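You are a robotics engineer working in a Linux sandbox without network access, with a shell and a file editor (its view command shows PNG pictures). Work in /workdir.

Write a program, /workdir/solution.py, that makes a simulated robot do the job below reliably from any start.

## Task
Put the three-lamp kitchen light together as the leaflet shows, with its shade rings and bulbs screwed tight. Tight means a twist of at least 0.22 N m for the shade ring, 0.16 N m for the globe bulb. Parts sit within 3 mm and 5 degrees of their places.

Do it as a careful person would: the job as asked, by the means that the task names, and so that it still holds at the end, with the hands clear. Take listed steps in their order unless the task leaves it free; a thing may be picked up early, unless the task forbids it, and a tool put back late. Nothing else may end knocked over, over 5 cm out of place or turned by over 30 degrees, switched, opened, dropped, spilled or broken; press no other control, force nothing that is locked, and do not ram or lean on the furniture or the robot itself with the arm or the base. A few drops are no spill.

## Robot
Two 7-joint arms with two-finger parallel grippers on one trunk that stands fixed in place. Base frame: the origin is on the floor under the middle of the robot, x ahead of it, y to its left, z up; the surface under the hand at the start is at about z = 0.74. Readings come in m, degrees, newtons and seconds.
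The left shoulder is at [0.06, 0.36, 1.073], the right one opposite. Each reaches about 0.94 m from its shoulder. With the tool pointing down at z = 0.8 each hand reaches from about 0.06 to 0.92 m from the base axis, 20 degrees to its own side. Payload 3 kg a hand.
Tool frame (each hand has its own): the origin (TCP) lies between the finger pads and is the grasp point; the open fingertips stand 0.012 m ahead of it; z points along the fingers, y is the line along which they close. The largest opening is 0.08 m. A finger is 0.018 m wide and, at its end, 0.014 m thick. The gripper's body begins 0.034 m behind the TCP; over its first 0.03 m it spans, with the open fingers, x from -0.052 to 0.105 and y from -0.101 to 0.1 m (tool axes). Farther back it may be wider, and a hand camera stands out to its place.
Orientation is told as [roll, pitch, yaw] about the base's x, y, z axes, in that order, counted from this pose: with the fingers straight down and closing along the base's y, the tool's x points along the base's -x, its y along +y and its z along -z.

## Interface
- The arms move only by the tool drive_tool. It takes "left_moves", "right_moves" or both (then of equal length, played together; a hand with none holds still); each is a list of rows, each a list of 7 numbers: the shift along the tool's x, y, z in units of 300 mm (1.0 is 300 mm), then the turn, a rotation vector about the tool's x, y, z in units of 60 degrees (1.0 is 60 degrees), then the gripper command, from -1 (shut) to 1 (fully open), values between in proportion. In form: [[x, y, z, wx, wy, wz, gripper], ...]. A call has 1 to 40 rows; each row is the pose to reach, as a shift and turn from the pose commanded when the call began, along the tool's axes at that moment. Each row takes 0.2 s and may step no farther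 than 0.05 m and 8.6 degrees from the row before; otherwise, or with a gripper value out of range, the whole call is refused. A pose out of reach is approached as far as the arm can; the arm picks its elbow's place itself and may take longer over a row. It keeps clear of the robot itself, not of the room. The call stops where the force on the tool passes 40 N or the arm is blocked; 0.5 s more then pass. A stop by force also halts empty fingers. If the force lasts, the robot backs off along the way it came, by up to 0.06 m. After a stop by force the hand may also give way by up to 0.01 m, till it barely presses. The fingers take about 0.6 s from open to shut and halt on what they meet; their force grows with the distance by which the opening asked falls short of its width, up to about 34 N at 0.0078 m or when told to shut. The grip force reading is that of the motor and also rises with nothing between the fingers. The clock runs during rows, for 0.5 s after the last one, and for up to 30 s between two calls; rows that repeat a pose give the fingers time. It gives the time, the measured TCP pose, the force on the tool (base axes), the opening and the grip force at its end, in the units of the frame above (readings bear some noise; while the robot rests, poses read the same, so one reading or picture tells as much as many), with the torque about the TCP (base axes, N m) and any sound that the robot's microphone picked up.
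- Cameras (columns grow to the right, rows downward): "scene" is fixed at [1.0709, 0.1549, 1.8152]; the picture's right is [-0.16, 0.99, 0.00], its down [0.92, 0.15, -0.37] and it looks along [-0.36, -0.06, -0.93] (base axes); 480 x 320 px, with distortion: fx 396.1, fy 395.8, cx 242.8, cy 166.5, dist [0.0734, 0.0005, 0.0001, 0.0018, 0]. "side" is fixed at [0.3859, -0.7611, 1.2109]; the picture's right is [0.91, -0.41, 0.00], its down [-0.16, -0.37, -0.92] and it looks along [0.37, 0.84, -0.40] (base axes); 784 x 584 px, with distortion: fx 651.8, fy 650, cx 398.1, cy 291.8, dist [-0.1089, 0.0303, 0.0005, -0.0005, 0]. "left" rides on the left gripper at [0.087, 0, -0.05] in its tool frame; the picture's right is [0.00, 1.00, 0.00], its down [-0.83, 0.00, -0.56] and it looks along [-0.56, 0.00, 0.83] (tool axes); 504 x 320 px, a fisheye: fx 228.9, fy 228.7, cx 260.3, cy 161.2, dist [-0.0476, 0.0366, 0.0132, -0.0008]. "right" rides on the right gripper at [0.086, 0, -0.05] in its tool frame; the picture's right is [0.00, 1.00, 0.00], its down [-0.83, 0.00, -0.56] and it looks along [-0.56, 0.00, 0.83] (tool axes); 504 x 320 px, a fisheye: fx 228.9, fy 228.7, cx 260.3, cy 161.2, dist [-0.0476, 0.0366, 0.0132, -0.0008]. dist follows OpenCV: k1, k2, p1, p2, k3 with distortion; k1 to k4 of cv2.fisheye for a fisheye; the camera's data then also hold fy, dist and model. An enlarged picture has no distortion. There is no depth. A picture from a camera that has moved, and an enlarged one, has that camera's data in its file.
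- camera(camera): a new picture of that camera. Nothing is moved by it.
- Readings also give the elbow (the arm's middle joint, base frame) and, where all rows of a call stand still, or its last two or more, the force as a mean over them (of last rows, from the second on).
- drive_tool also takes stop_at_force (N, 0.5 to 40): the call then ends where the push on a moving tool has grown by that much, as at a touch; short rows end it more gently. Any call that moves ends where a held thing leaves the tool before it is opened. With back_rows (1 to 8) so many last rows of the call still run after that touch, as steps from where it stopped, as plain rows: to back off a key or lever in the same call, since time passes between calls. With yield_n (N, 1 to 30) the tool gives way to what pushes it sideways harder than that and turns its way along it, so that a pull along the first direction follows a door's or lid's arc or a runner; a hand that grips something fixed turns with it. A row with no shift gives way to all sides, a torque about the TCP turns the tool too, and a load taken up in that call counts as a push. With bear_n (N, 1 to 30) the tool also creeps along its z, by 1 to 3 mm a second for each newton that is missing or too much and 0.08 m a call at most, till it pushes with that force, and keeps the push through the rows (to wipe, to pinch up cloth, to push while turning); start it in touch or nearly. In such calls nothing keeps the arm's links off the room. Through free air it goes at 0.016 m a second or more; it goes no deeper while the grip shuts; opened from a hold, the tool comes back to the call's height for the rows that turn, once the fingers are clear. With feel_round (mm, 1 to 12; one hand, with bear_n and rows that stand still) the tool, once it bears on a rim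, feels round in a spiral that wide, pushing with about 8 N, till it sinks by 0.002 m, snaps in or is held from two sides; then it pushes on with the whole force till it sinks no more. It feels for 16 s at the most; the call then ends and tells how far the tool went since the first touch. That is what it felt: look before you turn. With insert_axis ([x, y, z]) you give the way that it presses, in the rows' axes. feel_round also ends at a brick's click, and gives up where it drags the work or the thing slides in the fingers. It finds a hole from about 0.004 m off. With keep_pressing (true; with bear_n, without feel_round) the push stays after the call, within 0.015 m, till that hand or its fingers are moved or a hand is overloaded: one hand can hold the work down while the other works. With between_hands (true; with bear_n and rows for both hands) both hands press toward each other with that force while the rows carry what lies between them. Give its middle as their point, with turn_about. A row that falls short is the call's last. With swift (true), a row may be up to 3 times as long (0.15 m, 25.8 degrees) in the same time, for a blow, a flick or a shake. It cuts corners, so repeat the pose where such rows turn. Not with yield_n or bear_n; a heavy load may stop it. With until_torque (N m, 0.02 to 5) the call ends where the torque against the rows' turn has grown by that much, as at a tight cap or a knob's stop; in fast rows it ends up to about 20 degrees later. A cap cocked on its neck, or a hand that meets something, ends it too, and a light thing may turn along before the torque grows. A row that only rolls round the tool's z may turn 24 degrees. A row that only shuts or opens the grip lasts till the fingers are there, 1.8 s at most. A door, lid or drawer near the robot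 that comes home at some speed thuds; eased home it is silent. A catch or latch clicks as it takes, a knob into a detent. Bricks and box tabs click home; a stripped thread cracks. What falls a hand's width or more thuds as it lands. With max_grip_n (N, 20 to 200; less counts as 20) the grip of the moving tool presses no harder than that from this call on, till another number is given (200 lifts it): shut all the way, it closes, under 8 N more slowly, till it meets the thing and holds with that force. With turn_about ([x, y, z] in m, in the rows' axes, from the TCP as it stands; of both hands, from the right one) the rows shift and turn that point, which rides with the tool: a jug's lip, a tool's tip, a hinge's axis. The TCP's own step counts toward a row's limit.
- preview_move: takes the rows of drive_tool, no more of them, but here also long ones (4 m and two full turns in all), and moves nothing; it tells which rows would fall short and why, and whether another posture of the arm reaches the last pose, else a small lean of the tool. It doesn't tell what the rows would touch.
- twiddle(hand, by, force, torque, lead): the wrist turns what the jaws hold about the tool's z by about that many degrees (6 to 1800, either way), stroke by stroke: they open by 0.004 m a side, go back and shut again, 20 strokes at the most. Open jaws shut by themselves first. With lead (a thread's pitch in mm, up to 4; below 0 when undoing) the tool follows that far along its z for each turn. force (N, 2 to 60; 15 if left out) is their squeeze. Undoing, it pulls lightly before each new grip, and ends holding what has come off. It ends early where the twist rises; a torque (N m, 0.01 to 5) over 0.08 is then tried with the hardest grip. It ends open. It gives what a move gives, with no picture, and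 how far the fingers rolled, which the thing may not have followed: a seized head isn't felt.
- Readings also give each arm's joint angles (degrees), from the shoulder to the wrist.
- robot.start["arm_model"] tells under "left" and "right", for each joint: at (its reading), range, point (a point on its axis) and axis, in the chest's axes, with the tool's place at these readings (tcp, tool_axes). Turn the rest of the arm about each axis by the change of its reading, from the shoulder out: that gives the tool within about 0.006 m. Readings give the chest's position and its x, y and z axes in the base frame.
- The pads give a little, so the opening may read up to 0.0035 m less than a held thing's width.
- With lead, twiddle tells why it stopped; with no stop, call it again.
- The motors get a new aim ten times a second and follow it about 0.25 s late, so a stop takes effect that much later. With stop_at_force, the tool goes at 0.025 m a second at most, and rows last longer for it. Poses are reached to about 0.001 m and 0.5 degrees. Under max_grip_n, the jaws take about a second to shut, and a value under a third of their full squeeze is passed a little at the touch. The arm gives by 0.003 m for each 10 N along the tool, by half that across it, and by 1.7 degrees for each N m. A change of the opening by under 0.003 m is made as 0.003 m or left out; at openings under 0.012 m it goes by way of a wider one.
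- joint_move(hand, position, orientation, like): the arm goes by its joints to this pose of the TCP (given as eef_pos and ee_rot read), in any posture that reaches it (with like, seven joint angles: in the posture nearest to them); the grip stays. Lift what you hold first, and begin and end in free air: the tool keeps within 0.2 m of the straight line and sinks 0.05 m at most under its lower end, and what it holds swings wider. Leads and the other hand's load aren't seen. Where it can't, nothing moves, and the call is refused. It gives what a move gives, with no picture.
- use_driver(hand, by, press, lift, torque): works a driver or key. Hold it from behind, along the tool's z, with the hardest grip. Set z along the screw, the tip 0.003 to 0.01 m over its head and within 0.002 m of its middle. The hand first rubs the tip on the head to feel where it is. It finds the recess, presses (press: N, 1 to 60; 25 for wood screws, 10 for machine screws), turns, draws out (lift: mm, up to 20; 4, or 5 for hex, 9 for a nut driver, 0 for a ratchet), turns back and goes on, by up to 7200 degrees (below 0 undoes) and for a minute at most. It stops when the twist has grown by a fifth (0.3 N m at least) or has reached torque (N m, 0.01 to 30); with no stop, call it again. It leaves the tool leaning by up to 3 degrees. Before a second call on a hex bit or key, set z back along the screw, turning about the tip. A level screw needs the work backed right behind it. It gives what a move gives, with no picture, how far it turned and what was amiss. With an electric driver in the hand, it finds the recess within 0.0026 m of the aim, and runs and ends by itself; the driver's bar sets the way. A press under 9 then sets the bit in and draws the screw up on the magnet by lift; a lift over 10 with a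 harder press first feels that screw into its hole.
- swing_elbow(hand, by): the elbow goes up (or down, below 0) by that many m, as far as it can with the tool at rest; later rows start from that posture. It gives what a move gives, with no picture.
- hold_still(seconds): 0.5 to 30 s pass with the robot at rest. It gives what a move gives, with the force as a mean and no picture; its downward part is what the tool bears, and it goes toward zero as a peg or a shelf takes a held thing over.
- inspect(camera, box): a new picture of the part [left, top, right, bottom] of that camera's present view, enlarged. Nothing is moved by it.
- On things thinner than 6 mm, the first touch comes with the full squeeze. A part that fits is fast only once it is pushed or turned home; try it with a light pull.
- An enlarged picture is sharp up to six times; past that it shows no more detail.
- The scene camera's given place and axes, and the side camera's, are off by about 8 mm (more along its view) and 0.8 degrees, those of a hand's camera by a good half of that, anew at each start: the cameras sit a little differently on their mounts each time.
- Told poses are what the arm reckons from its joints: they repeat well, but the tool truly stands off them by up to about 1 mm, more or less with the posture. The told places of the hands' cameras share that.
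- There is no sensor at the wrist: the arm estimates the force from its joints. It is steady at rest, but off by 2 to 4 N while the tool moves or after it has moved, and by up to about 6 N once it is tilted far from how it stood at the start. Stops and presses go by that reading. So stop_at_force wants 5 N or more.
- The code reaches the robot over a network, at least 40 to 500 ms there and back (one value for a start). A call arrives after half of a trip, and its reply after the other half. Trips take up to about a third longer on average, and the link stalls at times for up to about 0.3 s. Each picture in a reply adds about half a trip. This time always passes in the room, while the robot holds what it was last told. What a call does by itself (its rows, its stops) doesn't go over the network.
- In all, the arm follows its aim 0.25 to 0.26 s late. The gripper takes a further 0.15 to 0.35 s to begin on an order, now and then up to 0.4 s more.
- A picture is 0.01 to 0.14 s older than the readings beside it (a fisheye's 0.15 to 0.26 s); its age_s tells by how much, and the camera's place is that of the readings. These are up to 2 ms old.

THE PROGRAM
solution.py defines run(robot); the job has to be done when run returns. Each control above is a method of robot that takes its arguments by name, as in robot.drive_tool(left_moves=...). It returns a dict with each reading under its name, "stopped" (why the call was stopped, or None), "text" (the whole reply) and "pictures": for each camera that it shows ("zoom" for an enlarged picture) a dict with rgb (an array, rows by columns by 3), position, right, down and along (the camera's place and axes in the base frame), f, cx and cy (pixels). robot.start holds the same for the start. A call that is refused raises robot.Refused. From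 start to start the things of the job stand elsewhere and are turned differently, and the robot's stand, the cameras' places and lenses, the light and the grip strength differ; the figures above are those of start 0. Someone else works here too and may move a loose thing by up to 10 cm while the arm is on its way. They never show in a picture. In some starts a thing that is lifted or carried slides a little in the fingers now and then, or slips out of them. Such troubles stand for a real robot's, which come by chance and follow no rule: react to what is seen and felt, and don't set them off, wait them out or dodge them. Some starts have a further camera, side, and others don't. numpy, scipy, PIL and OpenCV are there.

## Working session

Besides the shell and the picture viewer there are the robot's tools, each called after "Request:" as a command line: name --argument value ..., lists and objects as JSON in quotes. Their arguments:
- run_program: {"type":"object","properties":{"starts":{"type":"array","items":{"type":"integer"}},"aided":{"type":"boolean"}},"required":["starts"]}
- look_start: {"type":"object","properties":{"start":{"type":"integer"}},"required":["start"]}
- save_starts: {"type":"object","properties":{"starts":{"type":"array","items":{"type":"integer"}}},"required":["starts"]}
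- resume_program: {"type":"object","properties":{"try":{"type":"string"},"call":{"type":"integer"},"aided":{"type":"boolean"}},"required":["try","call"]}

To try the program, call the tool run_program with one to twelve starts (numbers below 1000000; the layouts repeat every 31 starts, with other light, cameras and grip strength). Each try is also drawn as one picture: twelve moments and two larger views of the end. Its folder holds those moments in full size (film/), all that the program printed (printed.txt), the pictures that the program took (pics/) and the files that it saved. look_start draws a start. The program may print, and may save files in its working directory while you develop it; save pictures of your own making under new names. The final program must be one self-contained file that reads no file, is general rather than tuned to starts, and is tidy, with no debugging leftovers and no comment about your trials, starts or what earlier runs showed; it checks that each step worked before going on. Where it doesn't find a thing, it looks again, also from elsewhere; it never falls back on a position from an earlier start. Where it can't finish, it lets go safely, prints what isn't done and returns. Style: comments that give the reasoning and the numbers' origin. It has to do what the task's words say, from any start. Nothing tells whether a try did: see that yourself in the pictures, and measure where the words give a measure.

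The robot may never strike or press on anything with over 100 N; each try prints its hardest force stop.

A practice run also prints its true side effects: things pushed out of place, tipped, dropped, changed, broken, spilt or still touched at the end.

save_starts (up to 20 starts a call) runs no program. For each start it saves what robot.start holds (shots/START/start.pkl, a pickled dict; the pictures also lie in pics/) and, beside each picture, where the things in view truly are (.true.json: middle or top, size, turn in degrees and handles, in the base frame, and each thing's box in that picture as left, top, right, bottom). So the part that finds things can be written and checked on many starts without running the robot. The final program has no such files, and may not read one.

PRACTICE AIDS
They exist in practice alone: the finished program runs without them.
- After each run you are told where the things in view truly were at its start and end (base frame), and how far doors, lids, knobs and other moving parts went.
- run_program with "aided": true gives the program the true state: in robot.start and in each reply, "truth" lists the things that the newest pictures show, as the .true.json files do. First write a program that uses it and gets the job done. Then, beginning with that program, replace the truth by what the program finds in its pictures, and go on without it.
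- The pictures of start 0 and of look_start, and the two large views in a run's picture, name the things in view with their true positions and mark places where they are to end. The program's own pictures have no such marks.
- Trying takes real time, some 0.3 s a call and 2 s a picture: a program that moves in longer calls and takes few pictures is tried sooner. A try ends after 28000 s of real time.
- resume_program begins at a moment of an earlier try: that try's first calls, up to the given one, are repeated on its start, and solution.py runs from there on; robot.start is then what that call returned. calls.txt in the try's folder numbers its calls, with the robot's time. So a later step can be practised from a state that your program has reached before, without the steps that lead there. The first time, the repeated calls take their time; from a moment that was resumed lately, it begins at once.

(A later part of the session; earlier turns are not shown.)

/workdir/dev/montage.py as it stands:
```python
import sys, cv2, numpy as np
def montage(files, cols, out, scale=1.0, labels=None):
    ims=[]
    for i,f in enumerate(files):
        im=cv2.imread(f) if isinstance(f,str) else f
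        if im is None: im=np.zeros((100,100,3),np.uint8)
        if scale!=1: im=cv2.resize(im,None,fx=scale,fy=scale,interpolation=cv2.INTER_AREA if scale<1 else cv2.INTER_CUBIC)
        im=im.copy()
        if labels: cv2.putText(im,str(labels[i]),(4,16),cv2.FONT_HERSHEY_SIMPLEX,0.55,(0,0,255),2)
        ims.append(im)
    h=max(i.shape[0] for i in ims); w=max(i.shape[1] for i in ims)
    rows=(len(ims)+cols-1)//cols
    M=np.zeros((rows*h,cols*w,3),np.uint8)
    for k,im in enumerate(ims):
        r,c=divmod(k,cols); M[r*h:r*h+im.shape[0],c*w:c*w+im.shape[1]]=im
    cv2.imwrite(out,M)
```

```bash
cd /workdir && cat src/f_job.py
```

```text
# ---------------------------------------------------------------- the job

STEPS = ("sleeve", "shade", "ring", "bulb")
# In m. home: the foot against the socket's top when it is tight; grasp: the TCP above the foot while
# screwing, for a ring so high that the fingers stay off the shade.
Thread = namedtuple("Thread", "pitch home grasp")
THREADS = {"ring": Thread(0.003, -0.014, 0.0205), "bulb": Thread(0.0036, -0.022, 0.0535)}
TIGHT = 0.32  # N m: the larger twist asked for, 0.22, and 0.1 for the noise of the reading
GENTLE, FIRM, HARD = 22, 28, 200  # N of grip; a firm grip slips at well over TIGHT, but spares the thread
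PITCHES = (0, -12, 12, -24, 24)
# Where the left hand stands to look over the table, and where else if something is missing.
LOOKOUTS = (((0.68, 0.12), (0.68, 0.4), (0.62, -0.16)), ((0.56, 0.0), (0.74, 0.26), (0.58, 0.46), (0.52, -0.26)))


class Job:
    def __init__(self, robot):
        readings = dict(robot.start)
        self.left, self.right = Arm(robot, "left", readings), Arm(robot, "right", readings)
        self.sockets = None
        self.loose = []
        self.card = []
        self.front = self.strange = None
        self.done = {kind: set() for kind in STEPS}
        self.offered = set()  # (kind, socket) where a part may have been left unfinished

    # ---- knowing where things are

    def use(self, arm):
        (self.right if arm is self.left else self.left).park()
        if not arm.calibrated:
            if self.sockets is None:
                self.sockets = self.bar_in_view(arm)
            arm.calibrate(self.sockets[arm.distance(self.sockets).argmin()])
        return arm

    def overview(self, arm, x, y):
        arm.grip = 1
        arm.travel(arm.upright(arm.within_reach(np.array([x, y, OVERVIEW])), -arm.heading([x, y])), within=0.015)
        return Map(arm.look())

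    def bar_in_view(self, arm):
        for x, y in [(0.68, 0.12), (0.72, 0.25), (0.62, -0.05)]:
            found = self.overview(arm, x, y).bar()
            if found:
                return sockets_of(*found)
        raise Setback("the bar is not to be seen")

    def locate_bar(self):
        if not self.left.calibrated:
            self.sockets = None
        arm = self.use(self.left)
        fits = [search(arm.look(socket, 0.05), "socket", socket, 0.015) for socket in self.bar_in_view(arm)]
        sockets = np.array([result.foot for result in fits])
        if np.abs(apart(sockets[1:], sockets[:-1]) - SOCKET_PITCH).max() > 0.004:
            raise Setback("the sockets are not clear to see")
        self.sockets = sockets

    def survey(self):
        """Find all parts that are not in their places yet."""
        arm = self.use(self.left)
        left_over = list(filter(None, (self.look_at_socket(arm, kind, k) for kind, k in self.offered)))
        maps = []
        for places in LOOKOUTS:
            maps += [self.overview(arm, x, y) for x, y in places]
            self.loose = list(left_over)
            for kind in ("shade", "sleeve", "ring", "bulb"):
                z = BULB_IN_CARD if kind == "bulb" else TABLE
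                for _, foot in sorted((seen for m in maps for seen in m.parts(kind, z)), key=lambda seen: -seen[0]):
                    taken = np.array(bar_columns(self.sockets) + [thing.column() for thing in self.loose])
                    if self.missing(kind) and np.all(apart(taken, foot) > taken[:, 2] + PARTS[kind].radius - 0.015):
                        self.loose.append(Thing(kind, foot))
            if not any(map(self.missing, STEPS)):
                break
        if not self.card:  # 200 x 64 x 24 mm, under the three bulbs
            self.card = [[*thing.foot[:2], 0.046, TABLE + 0.024] for thing in self.things("bulb")]
        if self.strange is None:
            self.front = max(m.front() for m in maps)
            known = np.max([m.flat("wood", TABLE) for m in maps], axis=0) > 0.5
            for x, y, radius, top in self.columns():  # with what each hides behind it
                known |= apart(GRID, [x, y]) < radius + 0.01 + min(top - TABLE, 0.04)
            other = cv2.morphologyEx((~known & (GRID[..., 0] > self.front + 0.03)).astype(np.uint8),
                                     cv2.MORPH_OPEN, np.ones((11, 11)))
            self.strange = cv2.distanceTransform(1 - other, cv2.DIST_L2, 5) * CELL

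    def things(self, kind):
        return [thing for thing in self.loose if thing.kind == kind]

    def missing(self, kind):
        return len(self.things(kind)) + len(self.done[kind]) < 3

    def columns(self, without=None, sockets=None, shades=None):
        """All that stands on the table, now or with the bar elsewhere or with more shades on it."""
        sockets = self.sockets if sockets is None else sockets
        return (bar_columns(sockets, self.done["shade"] if shades is None else shades) + self.card
                + [[*sockets[k, :2], PARTS["bulb"].radius, SOCKET_TOP + 0.055] for k in self.done["bulb"]]
                + [thing.column() for thing in self.loose if thing is not without])

    def look_at_socket(self, arm, kind, k):
        """The part of that kind on a socket, as seen from just above; None if there is none."""
        part, foot = PARTS[kind], self.sockets[k] + PARTS[kind].seat * Z
        height = max(foot[2] + part.height, SOCKET_TOP) + 0.04
        if apart(arm.position, foot) < part.radius + 0.01 and arm.position[2] < height:
            arm.go(Pose(at(arm.position, height), arm.rotation))
        else:
            arm.grip = 1
            arm.travel(arm.upright(arm.within_reach(at(foot, height))))
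        middle = foot + 0.6 * part.height * Z
        view = arm.look(middle, part.radius + 0.025)
        found = max((fit(view, kind, foot + dz * Z, Z, [0.003 * X, 0.003 * Y, 0.005 * Z], [4 * X, 4 * Y], middle + dz * Z)
                     for dz in (-0.009, 0, 0.009)), key=lambda result: result.support)
        # The socket's own edges can stand in for half of an outline; a shade's white on white shows little more.
        return Thing(kind, found.foot, found.axis) if found.support > (0.38 if kind == "shade" else 0.54) else None

    def level_on(self, thing, k):
        """How high a part's foot is against the socket's top, if it sits centred and straight."""
        middle = thing.foot + 0.6 * PARTS[thing.kind].height * thing.axis  # a fit is surest here
        centred = apart(middle, self.sockets[k]) < 0.004 and angle(thing.axis, Z) < 9
        return thing.foot[2] - SOCKET_TOP if centred else np.inf

    # ---- single moves

    def take(self, arm, thing):
        """Grip a part where it stands."""
        kind, part = thing.kind, PARTS[thing.kind]
        self.use(arm)
        pose = taking(arm, kind, thing.foot, self.columns(thing), PITCHES).pose
        if pose is None:
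            raise Setback(f"the {arm.side} hand has no room at the {kind}")
        hover = max(thing.foot[2] + part.height + 0.03, TABLE + 0.07)
        arm.grip = part.gape / 0.04 - 1
        arm.travel(Pose(at(pose.position, hover), pose.rotation))
        # This last look comes only now, because someone may have moved the part meanwhile.
        found = search(arm.look(thing.foot + 0.6 * part.height * Z, part.radius + 0.025), kind, thing.foot, 0.012)
        if found.support < 0.45:
            raise Setback(f"the {kind} is no longer where it was")
        pose = Pose(pose.position + found.foot - thing.foot, pose.rotation)
        thing.foot = found.foot
        if apart(pose.position, arm.position) > 0.002:
            arm.go(Pose(at(pose.position, hover), pose.rotation))
        if arm.touch(pose) > 0.003:
            raise Setback(f"the fingers met something beside the {kind}")
        arm.shut(GENTLE if kind == "bulb" else HARD)
        self.check_hold(arm, kind)
        if thing in self.loose:
            self.loose.remove(thing)
            arm.origin = pose
        return Held(kind, arm.rotation.T @ (thing.foot - arm.position), arm.rotation.T @ Z)

    @staticmethod
    def check_hold(arm, kind):
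        if abs(arm.width - PARTS[kind].width) > 0.004:
            raise Setback(f"the {kind} is not in the fingers (opening {arm.width / MM:.1f} mm)")

    @staticmethod
    def look_in_hand(arm, held):
        """The pads fix a part along y, but it can slide and swivel between them, and a shade droops."""
        kind, position, rotation = held.kind, arm.position, arm.rotation
        x, y, z = rotation.T
        view = arm.look(position + rotation @ held.foot, 0.1) if kind == "shade" else arm.look(position + 0.026 * z, 0.06)
        turns = [{"shade": 6, "bulb": 7}.get(kind, 1.5) * x, 10 * y]
        fits = []
        # A globe may lie any way in the fingers, as after leaning in its card; one fit does not span that.
        for a, b in itertools.product((-12, 0, 12) if kind == "bulb" else (0,), repeat=2):
            tipped = turn(a * x + b * y) @ rotation
            fits.append(fit(view, kind, position + tipped @ held.foot, tipped @ held.axis,
                            [0.006 * x, 0.001 * y, 0.008 * z], turns, pivot=position))
        found = max(fits, key=lambda result: result.support * len(result.pixels))
        if found.support < 0.4:
            raise Setback(f"the {kind} has slid far in the fingers")
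        return view, Held(kind, rotation.T @ (found.foot - position), rotation.T @ found.axis)

    def bring(self, arm, held, foot, peek=0.0):
        """Carry a part to above a place; gives the picture there and how the part now lies in the hand."""
        kind = held.kind
        for _ in range(2):
            pose = placing(arm, held, foot, self.columns()).pose
            if pose is None:
                raise Setback(f"the {arm.side} hand has no room to set the {kind} down")
            arm.travel(Pose(at(pose.position - peek * pose.rotation[:, 0], TRAVEL), pose.rotation))
            self.check_hold(arm, kind)
            view, held = self.look_in_hand(arm, held)
            if angle(arm.rotation @ held.axis, Z) < 6:  # or else the hand has to lean anew, and looks again
                break
        return view, held

    def put_down(self, arm, held, spot):
        _, held = self.bring(arm, held, spot)
        pose = righted(arm.levelled(), held, spot)
        arm.go(Pose(at(pose.position, TRAVEL), pose.rotation), Pose(pose.position + 0.02 * Z, pose.rotation))
        if arm.touch(pose) > 0.004:
            raise Setback(f"the {held.kind} did not get down to the table")
        arm.open(PARTS[held.kind].gape)
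        self.loose.append(Thing(held.kind, spot))
        return self.loose[-1]

    def put_on(self, arm, held, k):
        """Lower the held part over or into a socket and let go of it there."""
        kind, part = held.kind, PARTS[held.kind]
        for _ in range(4):
            # A shade hides the socket under it, so the hand first stops to one side.
            view, held = self.bring(arm, held, self.sockets[k] + part.seat * Z, 0.075 if kind == "shade" else 0)
            if kind == "shade":
                view = arm.look(self.sockets[k], 0.04)
            socket = search(view, "socket", self.sockets[k], 0.006)
            if socket.support < 0.5:
                socket = search(arm.look(self.sockets[k], 0.05), "socket", self.sockets[k], 0.025)
            if socket.support < 0.5:
                raise Setback("the socket is not where it was")
            self.sockets[k] = socket.foot
            self.offered.add((kind, k))
            pose = righted(arm.levelled(), held, socket.foot + part.seat * Z)
            arm.go(Pose(at(pose.position, TRAVEL), pose.rotation),
                   Pose(pose.position + (0.008 - part.seat) * Z, pose.rotation), within=0.0012)
            if arm.touch(pose) < 0.002:
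                self.check_hold(arm, kind)
                arm.open(part.gape)
                return
        raise Setback(f"the {kind} does not go on")

    def screw(self, arm, kind, k, level):
        """Screw a part down from that level, in strokes of the wrist, until it is tight."""
        part, thread, socket = PARTS[kind], THREADS[kind], self.sockets[k]
        lowest = thread.home + 0.0015
        stopped, stalls = None, 0
        for _ in range(16):
            place = socket + (max(level, lowest) + thread.grasp) * Z
            if apart(arm.position, place) > 0.02 or arm.position[2] > place[2] + 0.02:
                arm.grip = part.gape / 0.04 - 1
                arm.travel(arm.upright(place + 0.035 * Z))
                if arm.touch(arm.upright(place)) > 0.003:
                    raise Setback(f"the fingers met something beside the {kind}")
            arm.go(Pose(place, arm.levelled()), within=0.004)
            arm.roll(arm.wrist - arm.wrist_range[1], arm.aim.position[2] - place[2])
            arm.go(Pose(place, arm.levelled()), within=0.001)
            arm.shut(FIRM if stopped else GENTLE)
            self.check_hold(arm, kind)
            start = arm.wrist
            stroke = start - arm.wrist_range[0] - 15
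            stopped = arm.roll(stroke, np.clip(level - lowest, 0, thread.pitch * stroke / 360), step=20, until_torque=TIGHT)
            turned = start - arm.wrist
            level -= thread.pitch * turned / 360
            arm.open(part.gape)
            # Noise ends a stroke now and then. A tight part ends every stroke at once: within the 20 degrees
            # that the stop may take, and a little for the pads.
            stalls = stalls + 1 if stopped and turned < 35 else 0
            if stalls == 2:
                return
        raise Setback(f"the {kind} does not come tight")

    # ---- making room

    def room_at(self, kind, foot, columns):
        """The room that the better placed hand has for taking a part there without leaning."""
        return max(taking(arm, kind, foot, columns).room for arm in (self.left, self.right))

    def set_aside(self, arm, thing, sockets, shades):
        """Move a part to where the left hand can take it once the bar is there and has those shades."""
        kind, radius = thing.kind, PARTS[thing.kind].radius
        spots = np.c_[GRID[::5, ::5].reshape(-1, 2), np.full(GRID[::5, ::5, 0].size, TABLE)]
        spots = spots[(spots[:, 0] > self.front + radius + 0.015) & (lookup(self.strange, spots) > radius + 0.07)
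                      & (np.maximum(arm.distance(spots), self.left.distance(spots)) < REACH - 0.01)]
        now, later = self.columns(thing), self.columns(thing, sockets, shades)
        columns = np.array(now + later)
        gap = np.minimum((apart(spots[:, None], columns) - columns[:, 2]).min(1),
                         swept_gaps(spots, self.sockets, sockets[None])[0]) - radius
        spots, gap = spots[gap > 0.015], gap[gap > 0.015]
        costs = apart(spots, thing.foot) + 10 * np.maximum(0.035 - gap, 0)
        last = bar_columns(sockets, range(3)) + later if kind == "ring" else later
        best = (np.inf, None)
        for k in costs.argsort():
            if costs[k] < best[0]:
                rooms = [taking(hand, kind, spots[k], among).room
                         for hand, among in ((arm, now), (self.left, later), (self.left, last))]
                cost = costs[k] + ramp(-np.array(rooms), -0.014, -0.004) @ [1, 1, 0.4]
                if cost < best[0] and min(rooms[:2]) > 0.002:
                    best = (cost, spots[k])
        if best[1] is None:
            raise Setback(f"there is no free place for the {kind}")
        return self.put_down(arm, self.take(arm, thing), best[1])

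    def hand_for(self, thing, handicap):
        """The hand that takes a part more easily, with a handicap for the right one; None if neither can."""
        costs = [taking(arm, thing.kind, thing.foot, self.columns(thing), PITCHES).cost for arm in (self.left, self.right)]
        if min(costs) < np.inf:
            return self.left if costs[0] < costs[1] + handicap else self.right
        return None

    def clear_away(self, things, sockets, shades):
        """Set parts aside, first those that a hand gets at."""
        while things:
            free = [thing for thing in things if self.hand_for(thing, 0)]
            if not free:
                raise Setback(f"no hand has room at the {things[0].kind}")
            things.remove(free[0])
            self.set_aside(self.hand_for(free[0], 3), free[0], sockets, shades)

    def place_bar(self):
        """Lift the bar by its middle socket to where both hands can work on it."""
        for _ in range(3):
            if max(self.left.distance(self.sockets).max(), self.right.distance(self.sockets[RIGHT])) < REACH + 0.003:
                return
            goal = plan_bar(self.sockets, self.loose, self.card, self.strange, [self.left.shoulder, self.right.shoulder])
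            self.clear_away([thing for thing in self.things("sleeve") + self.things("ring")
                             if swept_gaps(thing.foot[None], self.sockets, goal[None])[0, 0] < PARTS[thing.kind].radius + 0.008
                             or self.room_at(thing.kind, thing.foot, bar_columns(goal)) < 0.005], goal, ())
            arm, handle = self.left, Thing("socket", self.sockets[MIDDLE])
            self.take(arm, handle)
            before, after = (unit(s[LEFT] - s[RIGHT]) for s in (self.sockets, goal))
            start = arm.aim
            end = Pose(start.position + goal[MIDDLE] - handle.foot,
                       turn(np.degrees(np.arcsin(np.cross(before, after)))) @ start.rotation)
            lift = 0.013 * Z  # its 15 N pull the arm down by 5 mm of this
            stopped = arm.follow([Pose(start.position + lift, start.rotation), Pose(end.position + lift, end.rotation), end],
                                 speed=0.015)
            if stopped:
                arm.touch(Pose(at(arm.position, end.position[2]), arm.rotation))
            arm.open(PARTS["socket"].gape)
            self.locate_bar()
        raise Setback("the bar does not get within reach")

    def free_rings(self):
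        """Rings that would end under a shade's rim could not be taken, so they move out first."""
        self.clear_away([thing for thing in sorted(self.things("ring"), key=lambda thing: thing.foot[0])
                         if self.room_at("ring", thing.foot, self.columns(thing, shades=range(3))) < 0.006],
                        self.sockets, range(3))

    # ---- the leaflet's steps

    def fetch(self, kind, k):
        """Take a part for a socket; gives the hand that has it and how it holds it."""
        # First what was left on the light. The right socket gets what lies worst for the left hand.
        for thing in sorted(self.things(kind), key=lambda thing: (
                thing.foot[2] < TABLE + 0.03, self.left.distance(thing.foot) * (-1 if k == RIGHT else 1))):
            arm = self.hand_for(thing, 1 if k == RIGHT else 3)
            if arm is self.right and k != RIGHT:
                if kind == "bulb":  # it cannot stand on the table, so the right socket holds it for the left hand
                    self.put_on(arm, self.take(arm, thing), RIGHT)
                    thing = Thing(kind, self.sockets[RIGHT] + PARTS[kind].seat * Z)
                    self.loose.append(thing)
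                else:
                    thing = self.set_aside(arm, thing, self.sockets, self.done["shade"])
                arm = self.left
            if arm:
                return arm, self.take(arm, thing)
        raise Setback(f"no {kind} is to be seen that a hand can take")

    def install(self, kind, k):
        seat = PARTS[kind].seat
        levels = {thing: self.level_on(thing, k) for thing in self.things(kind)}
        thing = min(levels, key=levels.get, default=None)
        if thing and abs(levels[thing] - seat + 0.006) < 0.009:  # on already, and perhaps screwed part way
            self.loose.remove(thing)
            arm, level = self.use(self.left), levels[thing]
        else:
            arm, held = self.fetch(kind, k)
            self.put_on(arm, held, k)
            level = seat
        if kind in THREADS:
            self.screw(arm, kind, k, level)
        found = self.look_at_socket(arm, kind, k)
        home = THREADS[kind].home if kind in THREADS else seat
        if not found or abs(self.level_on(found, k) - home) > 0.0025:
            raise Setback(f"the {kind} does not sit right")
        self.done[kind].add(k)
        self.offered.discard((kind, k))

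    def let_go(self):
        """Empty the hands: what is still held goes back to where it was taken."""
        for arm in (self.left, self.right):
            if arm.grip < 0:
                try:
                    if arm.origin and arm.width > 0.001 and arm.reading("finger_force") > 5:
                        arm.travel(Pose(arm.origin.position + 0.025 * Z, arm.origin.rotation))
                        arm.touch(arm.origin)
                except Setback:
                    arm.touch(Pose(at(arm.position, TABLE + 0.015), arm.rotation))
                arm.open(min(arm.width + 0.016, 0.08))

    def insist(self, step, *arguments):
        """Do a step; after a setback, see afresh where everything is and try again."""
        for attempt in range(6):
            try:
                if attempt:
                    self.let_go()
                    if not self.done["shade"] and not self.offered:
                        self.locate_bar()
                    self.survey()
                return step(*arguments)
            except Setback as setback:
                print(f"Setback: {setback}")
        raise Setback("a step failed six times")

    def assemble(self):
        self.insist(self.locate_bar)
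        self.insist(self.survey)
        self.insist(self.place_bar)
        for kind in STEPS:
            if kind == "shade":
                self.insist(self.free_rings)
            # The right socket stays free for passing bulbs on, and so gets its own last.
            for k in (LEFT, MIDDLE, RIGHT) if kind == "bulb" else (RIGHT, MIDDLE, LEFT):
                self.insist(self.install, kind, k)


def run(robot):
    job = Job(robot)
    for action in (job.assemble, job.let_go, job.left.park, job.right.park):
        try:
            action()
        except (Setback, robot.Refused) as trouble:
            print(f"Could not {action.__name__.replace('_', ' ')}: {trouble}")
    undone = [f"{side} {kind}" for kind in STEPS for k, side in enumerate(("left", "middle", "right"))
              if k not in job.done[kind]]
    print("Not done: " + ", ".join(undone) if undone else "The light is assembled, with rings and bulbs tight.")
```

```bash
cd /workdir; ls; ls dev runs | head -100; cat dev/tail.py dev/x_probe.py dev/build.sh dev/ld.py
```

```text
__pycache__
dev
old
pics
runs
shots
solution.py
src
start0
tmp
dev:
base.py
build.sh
cal1.py
geo.py
ld.py
montage.py
reach.py
scr.py
stats.py
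t1.py
t2.py
t3.py
t4.py
t5.py
t6.py
t7.py
tail.py
x_probe.py
x_slip.py

runs:
003_start0
004_start0
005_start0
006_start0
007_start0
008_start0
009_start0
010_start0
011_start17
011_start19
011_start24
012_start1
012_start8
013_start11
013_start12
013_start18
013_start2
013_start22
013_start28
013_start3
013_start6
013_start7
013_start8
014_start0
014_start3
014_start31
014_start34
014_start37
014_start39
014_start6
014_start62
014_start65
014_start68
014_start70
014_start8
015_start10
015_start13
015_start14
015_start15
015_start16
015_start20
015_start21
015_start23
015_start27
015_start4
015_start5
015_start9


# ======== DEV ONLY: logging against the truth ========
import pickle as _pk, traceback as _tb, builtins as _b
_S={'truth':[], 'fits':[], 'n':0, 'job':None, 'views':{}}
_LOG=open('log.txt','w')
def _f(v,k=1,n=1): return '['+' '.join(f'{x*k:.{n}f}' for x in np.ravel(v))+']'
def _t(): return _S['job'].left.readings['time'] if _S['job'] else 0
def log(*a): _b.print(f'{_t():6.1f}',*a,file=_LOG,flush=True)
def print(*a): log('PRINT',*a); _b.print(f'{_t():.0f}',*[str(x)[:150] for x in a])
_N={'sleeve':'brass sleeve','ring':'shade ring','shade':'barn shade','bulb':'globe bulb'}
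def _near(kind,foot,axis=Z):
    if kind=='socket':
        L=[t for t in _S['truth'] if t['name'].startswith('three')]
        if not L: return ''
        a=np.radians(L[0]['yaw']); P=sockets_of(np.array(L[0]['centre']),np.array([np.cos(a),np.sin(a)]))
        return 'dT'+_f(min((foot-p for p in P),key=np.linalg.norm),1e3)
    L=[t for t in _S['truth'] if t['name']==_N[kind]]
    if not L: return ''
    c=foot+axis*PARTS[kind].height/2; t=min(L,key=lambda t:np.linalg.norm(c-t['centre']))
    return 'dT'+_f(c-t['centre'],1e3)+f" tilt {t['tilt']}"
class _R:
    def __init__(s,r): s.r=r; s.start=r.start; s.Refused=r.Refused
    def __getattr__(s,name):
        def call(**k):
            o=getattr(s.r,name)(**k); _S['n']+=1
            if 'truth' in o and o.get('pictures'): _S['truth']=o['truth']
            if name=='drive_tool':
                h='left' if 'left_moves' in k else 'right'
                ex=' | '.join(l for l in o['text'].split('\n') if ('heard' in l or 'short' in l or 'reach' in l))[:200]
                log(f"  c{_S['n']} {h[0]} n{len(k[h+'_moves'])}",{a:b for a,b in k.items() if 'moves' not in a} or '',_f(o[h+'_eef_pos'],1e3),_f(o[h+'_ee_rot']),'j7',o[h+'_joint angles'][6],'F',_f(o[h+'_force']),'Tz',o[h+'_ft_torque'][2],'w',round(o[h+'_gripper_width']*1e3,1),o[h+'_finger_force'],('STOP '+o['stopped'][:140]) if o['stopped'] else '',ex)
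            return o
        return call
_look=Arm.look
def look(s,*a):
    v=_look(s,*a); v.n=_S['n']; _S['views'][v.n]=dict(lens={k:x for k,x in v.lens.items() if k!='rgb'},eye=v.eye,axes=v.axes,side=s.side,pos=s.position,rot=s.rotation,truth=_S['truth'],t=_t()); return v
Arm.look=look
_depth=[0]
def _wrapfit(fn,tag):
    def w(view,kind,*a,**k):
        _depth[0]+=1; r=fn(view,kind,*a,**k); _depth[0]-=1
        if not _depth[0]:
            _S['fits'].append((tag,view.n,kind,a,k,tuple(r),_tb.extract_stack()[-2].name))
            if r.support>0.55 or _tb.extract_stack()[-2].name!='look_in_hand' or kind!='bulb': log(f' {tag} {kind} v{view.n} {_tb.extract_stack()[-2].name} sup {r.support:.2f} d',_f(r.foot-a[0],1e3),'ax',_f(r.axis[:2],57.3),_near(kind,r.foot,r.axis))
        return r
    return w
fit=_wrapfit(fit,'fit'); search=_wrapfit(search,'search')
def _wrap(cls,name,after=None):
    fn=getattr(cls,name)
    def w(s,*a,**k):
        log('>',name,*[getattr(x,'side',None) or (x.kind+_f(x.foot,1e3,0) if hasattr(x,'kind') else _f(x,1e3,0) if isinstance(x,np.ndarray) else x) for x in a])
        r=fn(s,*a,**k)
        if after: after(s,r)
        return r
    setattr(cls,name,w)
for _n in('install','take','put_on','put_down','screw','set_aside','place_bar','free_rings','let_go'): _wrap(Job,_n)
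_wrap(Job,'look_at_socket')
_wrap(Job,'survey',lambda s,r:[log('  ',t.kind,_f(t.foot,1e3,0),_f(t.axis,1,2)) for t in s.loose]+[log('   front',s.front)])
_wrap(Job,'locate_bar',lambda s,r:log('   sockets',_f(s.sockets[:,:2],1e3)))
_wrap(Arm,'calibrate',lambda s,r:log('   mount',_f(s.mount,1e3),_f(s.mount_turn,1,2)))
_init=Job.__init__
def _i(s,r): _init(s,r); _S['job']=s
Job.__init__=_i
_run=run
def run(robot):
    try: _run(_R(robot))
    except Exception: print('EXC'); _b.print(_tb.format_exc()[-900:]); log(_tb.format_exc())
    finally: _pk.dump({k:_S[k] for k in('fits','views')},open('dbg.pkl','wb'))

_screw=Job.screw
def _probe(s,arm,kind,k,level):
    """dev: measure the torque that the tight part takes, in small still steps, with the firm grip"""
    _screw(s,arm,kind,k,level)
    if k!=MIDDLE: return
    z=(0*Z,0*Z)
    arm.drive([z]*4); T0=arm.reading('ft_torque')[2]
    arm.shut(FIRM); T=[]
    for i in range(8):
        arm.drive([(0*Z,-1.5*Z)]*4); T.append(arm.reading('ft_torque')[2]-T0)
    arm.open(PARTS[kind].gape); T1=arm.reading('ft_torque')[2]-T0
    log('BREAKAWAY',kind,_f(T,1,2),f'{T1:.2f}')
    _screw(s,arm,kind,k,THREADS[kind].home)
Job.screw=_probe
_inst=Job.install
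def _inst2(s,kind,k):
    _inst(s,kind,k)
    if kind=='shade' and k==LEFT:
        log('FALSE? shade from above'); s.left.travel(s.left.upright(at(s.sockets[k],0.96))); s.look_at_socket(s.left,'shade',k)
    if kind=='sleeve' and k==LEFT:
        log('FALSE? shade on sleeve'); s.look_at_socket(s.left,'shade',k)
Job.install=_inst2
#!/bin/bash
# usage: dev/build.sh [dev] [extra file]
cd /workdir; cat src/[a-z]_*.py > solution.py
[ "$1" = dev ] && cat dev/tail.py >> solution.py
[ -n "$2" ] && cat $2 >> solution.py
python3 -m py_compile solution.py && wc -l solution.py
import sys,pickle,time,glob; sys.path.insert(0,'dev')
exec(open('solution.py').read().split('# ======== DEV')[0])
from montage import montage
np.set_printoptions(precision=1,suppress=True,linewidth=200)
NM={'sleeve':'brass sleeve','ring':'shade ring','shade':'barn shade','bulb':'globe bulb'}
def dbg(d): return pickle.load(open(d+'/dbg.pkl','rb'))
def view(d,D,n):
    v=D['views'][n]; F=[f for f in sorted(glob.glob(f'{d}/pics/*.png'),key=lambda f:int(f.split('/')[-1].split('_')[0])) if '/000_' not in f]; assert len(F)==len(D['views']); f=F[sorted(D['views']).index(n)]
    return View(dict(v['lens'],rgb=cv2.imread(f)[...,::-1]),v['eye'],v['axes'])
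def tr(D,n,kind,p):
    L=[t for t in D['views'][n]['truth'] if t['name']==NM[kind]]
    return min(L,key=lambda t:np.linalg.norm(p-t['centre'])) if L else None
def draw(v,kind,f,big=1):
    im=np.ascontiguousarray(v.lens['rgb'][...,::-1])
    if big!=1: im=cv2.resize(im,None,fx=big,fy=big,interpolation=cv2.INTER_CUBIC)
    if f is None: return im
    P,_=outline(SHAPES[kind],f.foot,f.axis,v.eye)
    for u in v.project(P): cv2.circle(im,tuple(np.rint(((u+.5)*big-.5)*16).astype(int).tolist()),20,(0,0,255),-1,cv2.LINE_AA,4)
    for u in f.pixels: cv2.circle(im,tuple(np.rint(((u+.5)*big-.5)*16).astype(int).tolist()),14,(0,255,0),-1,cv2.LINE_AA,4)
    return im
```

View /workdir/start0/pics/000_side.png

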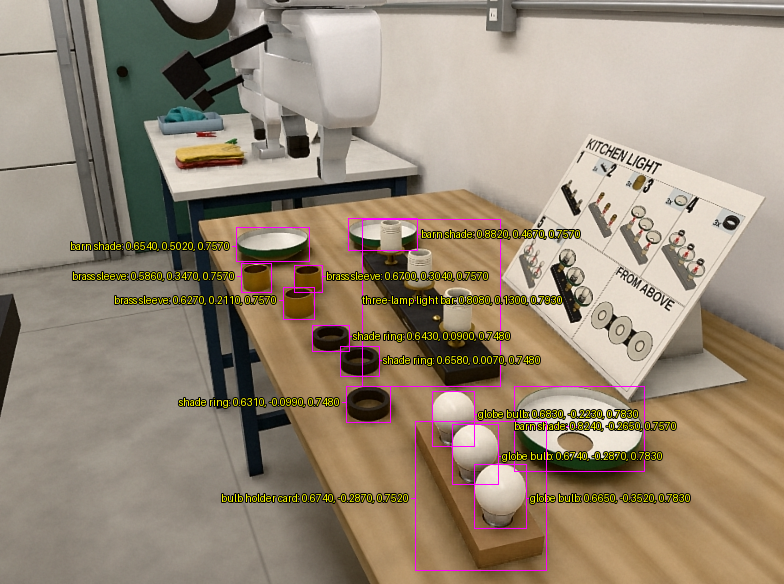

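```bash
cd /workdir && grep -h BREAKAWAY runs/015*/log.txt; echo; grep -h -A3 "FALSE? shade from" runs/015*/log.txt | grep fit | head -40; cat runs/015_start4/printed.txt | tail -50; ls runs/015_start4
```

```text
 438.4 BREAKAWAY ring [-0.01 0.06 -0.12 -0.05 -0.15 -0.07 -0.07 -0.14] -0.11
 762.6 BREAKAWAY bulb [-0.22 -0.17 -0.15 -0.25 -0.21 -0.23 -0.13 -0.16] -0.09
 457.5 BREAKAWAY ring [-0.55 -0.72 -0.68 -0.42 -0.17 0.04 -0.04 0.01] 0.14
 748.3 BREAKAWAY bulb [-0.12 -0.01 -0.02 0.02 0.04 0.09 0.03 0.15] 0.14
 489.6 BREAKAWAY ring [-0.54 -0.70 -0.54 -0.39 -0.28 -0.24 -0.21 -0.12] -0.14
 810.6 BREAKAWAY bulb [-0.14 -0.18 -0.09 0.04 -0.04 0.04 -0.02 -0.07] 0.03
 492.6 BREAKAWAY ring [-0.75 -0.71 -0.48 -0.32 -0.10 -0.12 -0.18 -0.01] 0.06
 816.5 BREAKAWAY bulb [-0.19 -0.23 -0.05 -0.07 -0.09 0.03 0.01 -0.09] -0.07
 483.8 BREAKAWAY ring [-0.01 -0.05 -0.09 -0.12 -0.15 -0.17 -0.12 -0.15] -0.16
 489.7 BREAKAWAY ring [0.03 0.00 0.06 0.00 0.11 0.01 0.15 0.03] 0.04
 798.4 BREAKAWAY bulb [-0.07 0.03 0.02 -0.09 -0.15 -0.12 0.10 0.16] 0.22
 494.3 BREAKAWAY ring [-0.42 -0.18 -0.20 -0.17 -0.16 -0.08 -0.02 -0.16] 0.04
 796.9 BREAKAWAY bulb [-0.19 -0.18 -0.23 -0.27 -0.14 -0.11 -0.22 -0.13] -0.06
 458.7 BREAKAWAY ring [-0.05 -0.37 -0.57 -0.39 -0.27 -0.28 -0.22 -0.09] -0.07
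 781.7 BREAKAWAY bulb [-0.20 -0.19 -0.16 -0.13 -0.11 -0.08 -0.01 -0.06] -0.07
 457.5 BREAKAWAY ring [-0.64 -0.68 -0.43 -0.34 -0.24 -0.22 -0.25 -0.23] -0.13
 768.1 BREAKAWAY bulb [-0.18 -0.17 -0.20 -0.22 -0.24 -0.25 -0.24 -0.19] -0.17
 468.6 BREAKAWAY ring [-0.22 -0.37 -0.70 -0.41 -0.24 -0.25 -0.24 -0.14] -0.01
 746.7 BREAKAWAY bulb [-0.04 -0.14 -0.19 -0.20 -0.22 -0.15 -0.11 -0.10] 0.00
 560.4 BREAKAWAY ring [-0.27 -0.25 -0.19 -0.04 -0.01 -0.07 -0.42 -0.53] -0.08
 876.5 BREAKAWAY bulb [-0.22 -0.22 -0.16 -0.15 -0.12 -0.07 -0.04 -0.06] 0.03
 537.0 BREAKAWAY ring [-0.60 -0.75 -0.77 -0.67 -0.56 -0.34 -0.24 -0.25] -0.09
 904.7 BREAKAWAY bulb [-0.21 -0.26 -0.24 -0.18 -0.06 0.03 0.21 0.12] 0.04

852 The light is assembled, with rings and bulbs tight.
calls.txt
dbg.pkl
film
film.png
log.txt
pics
printed.txt
solution.py
```

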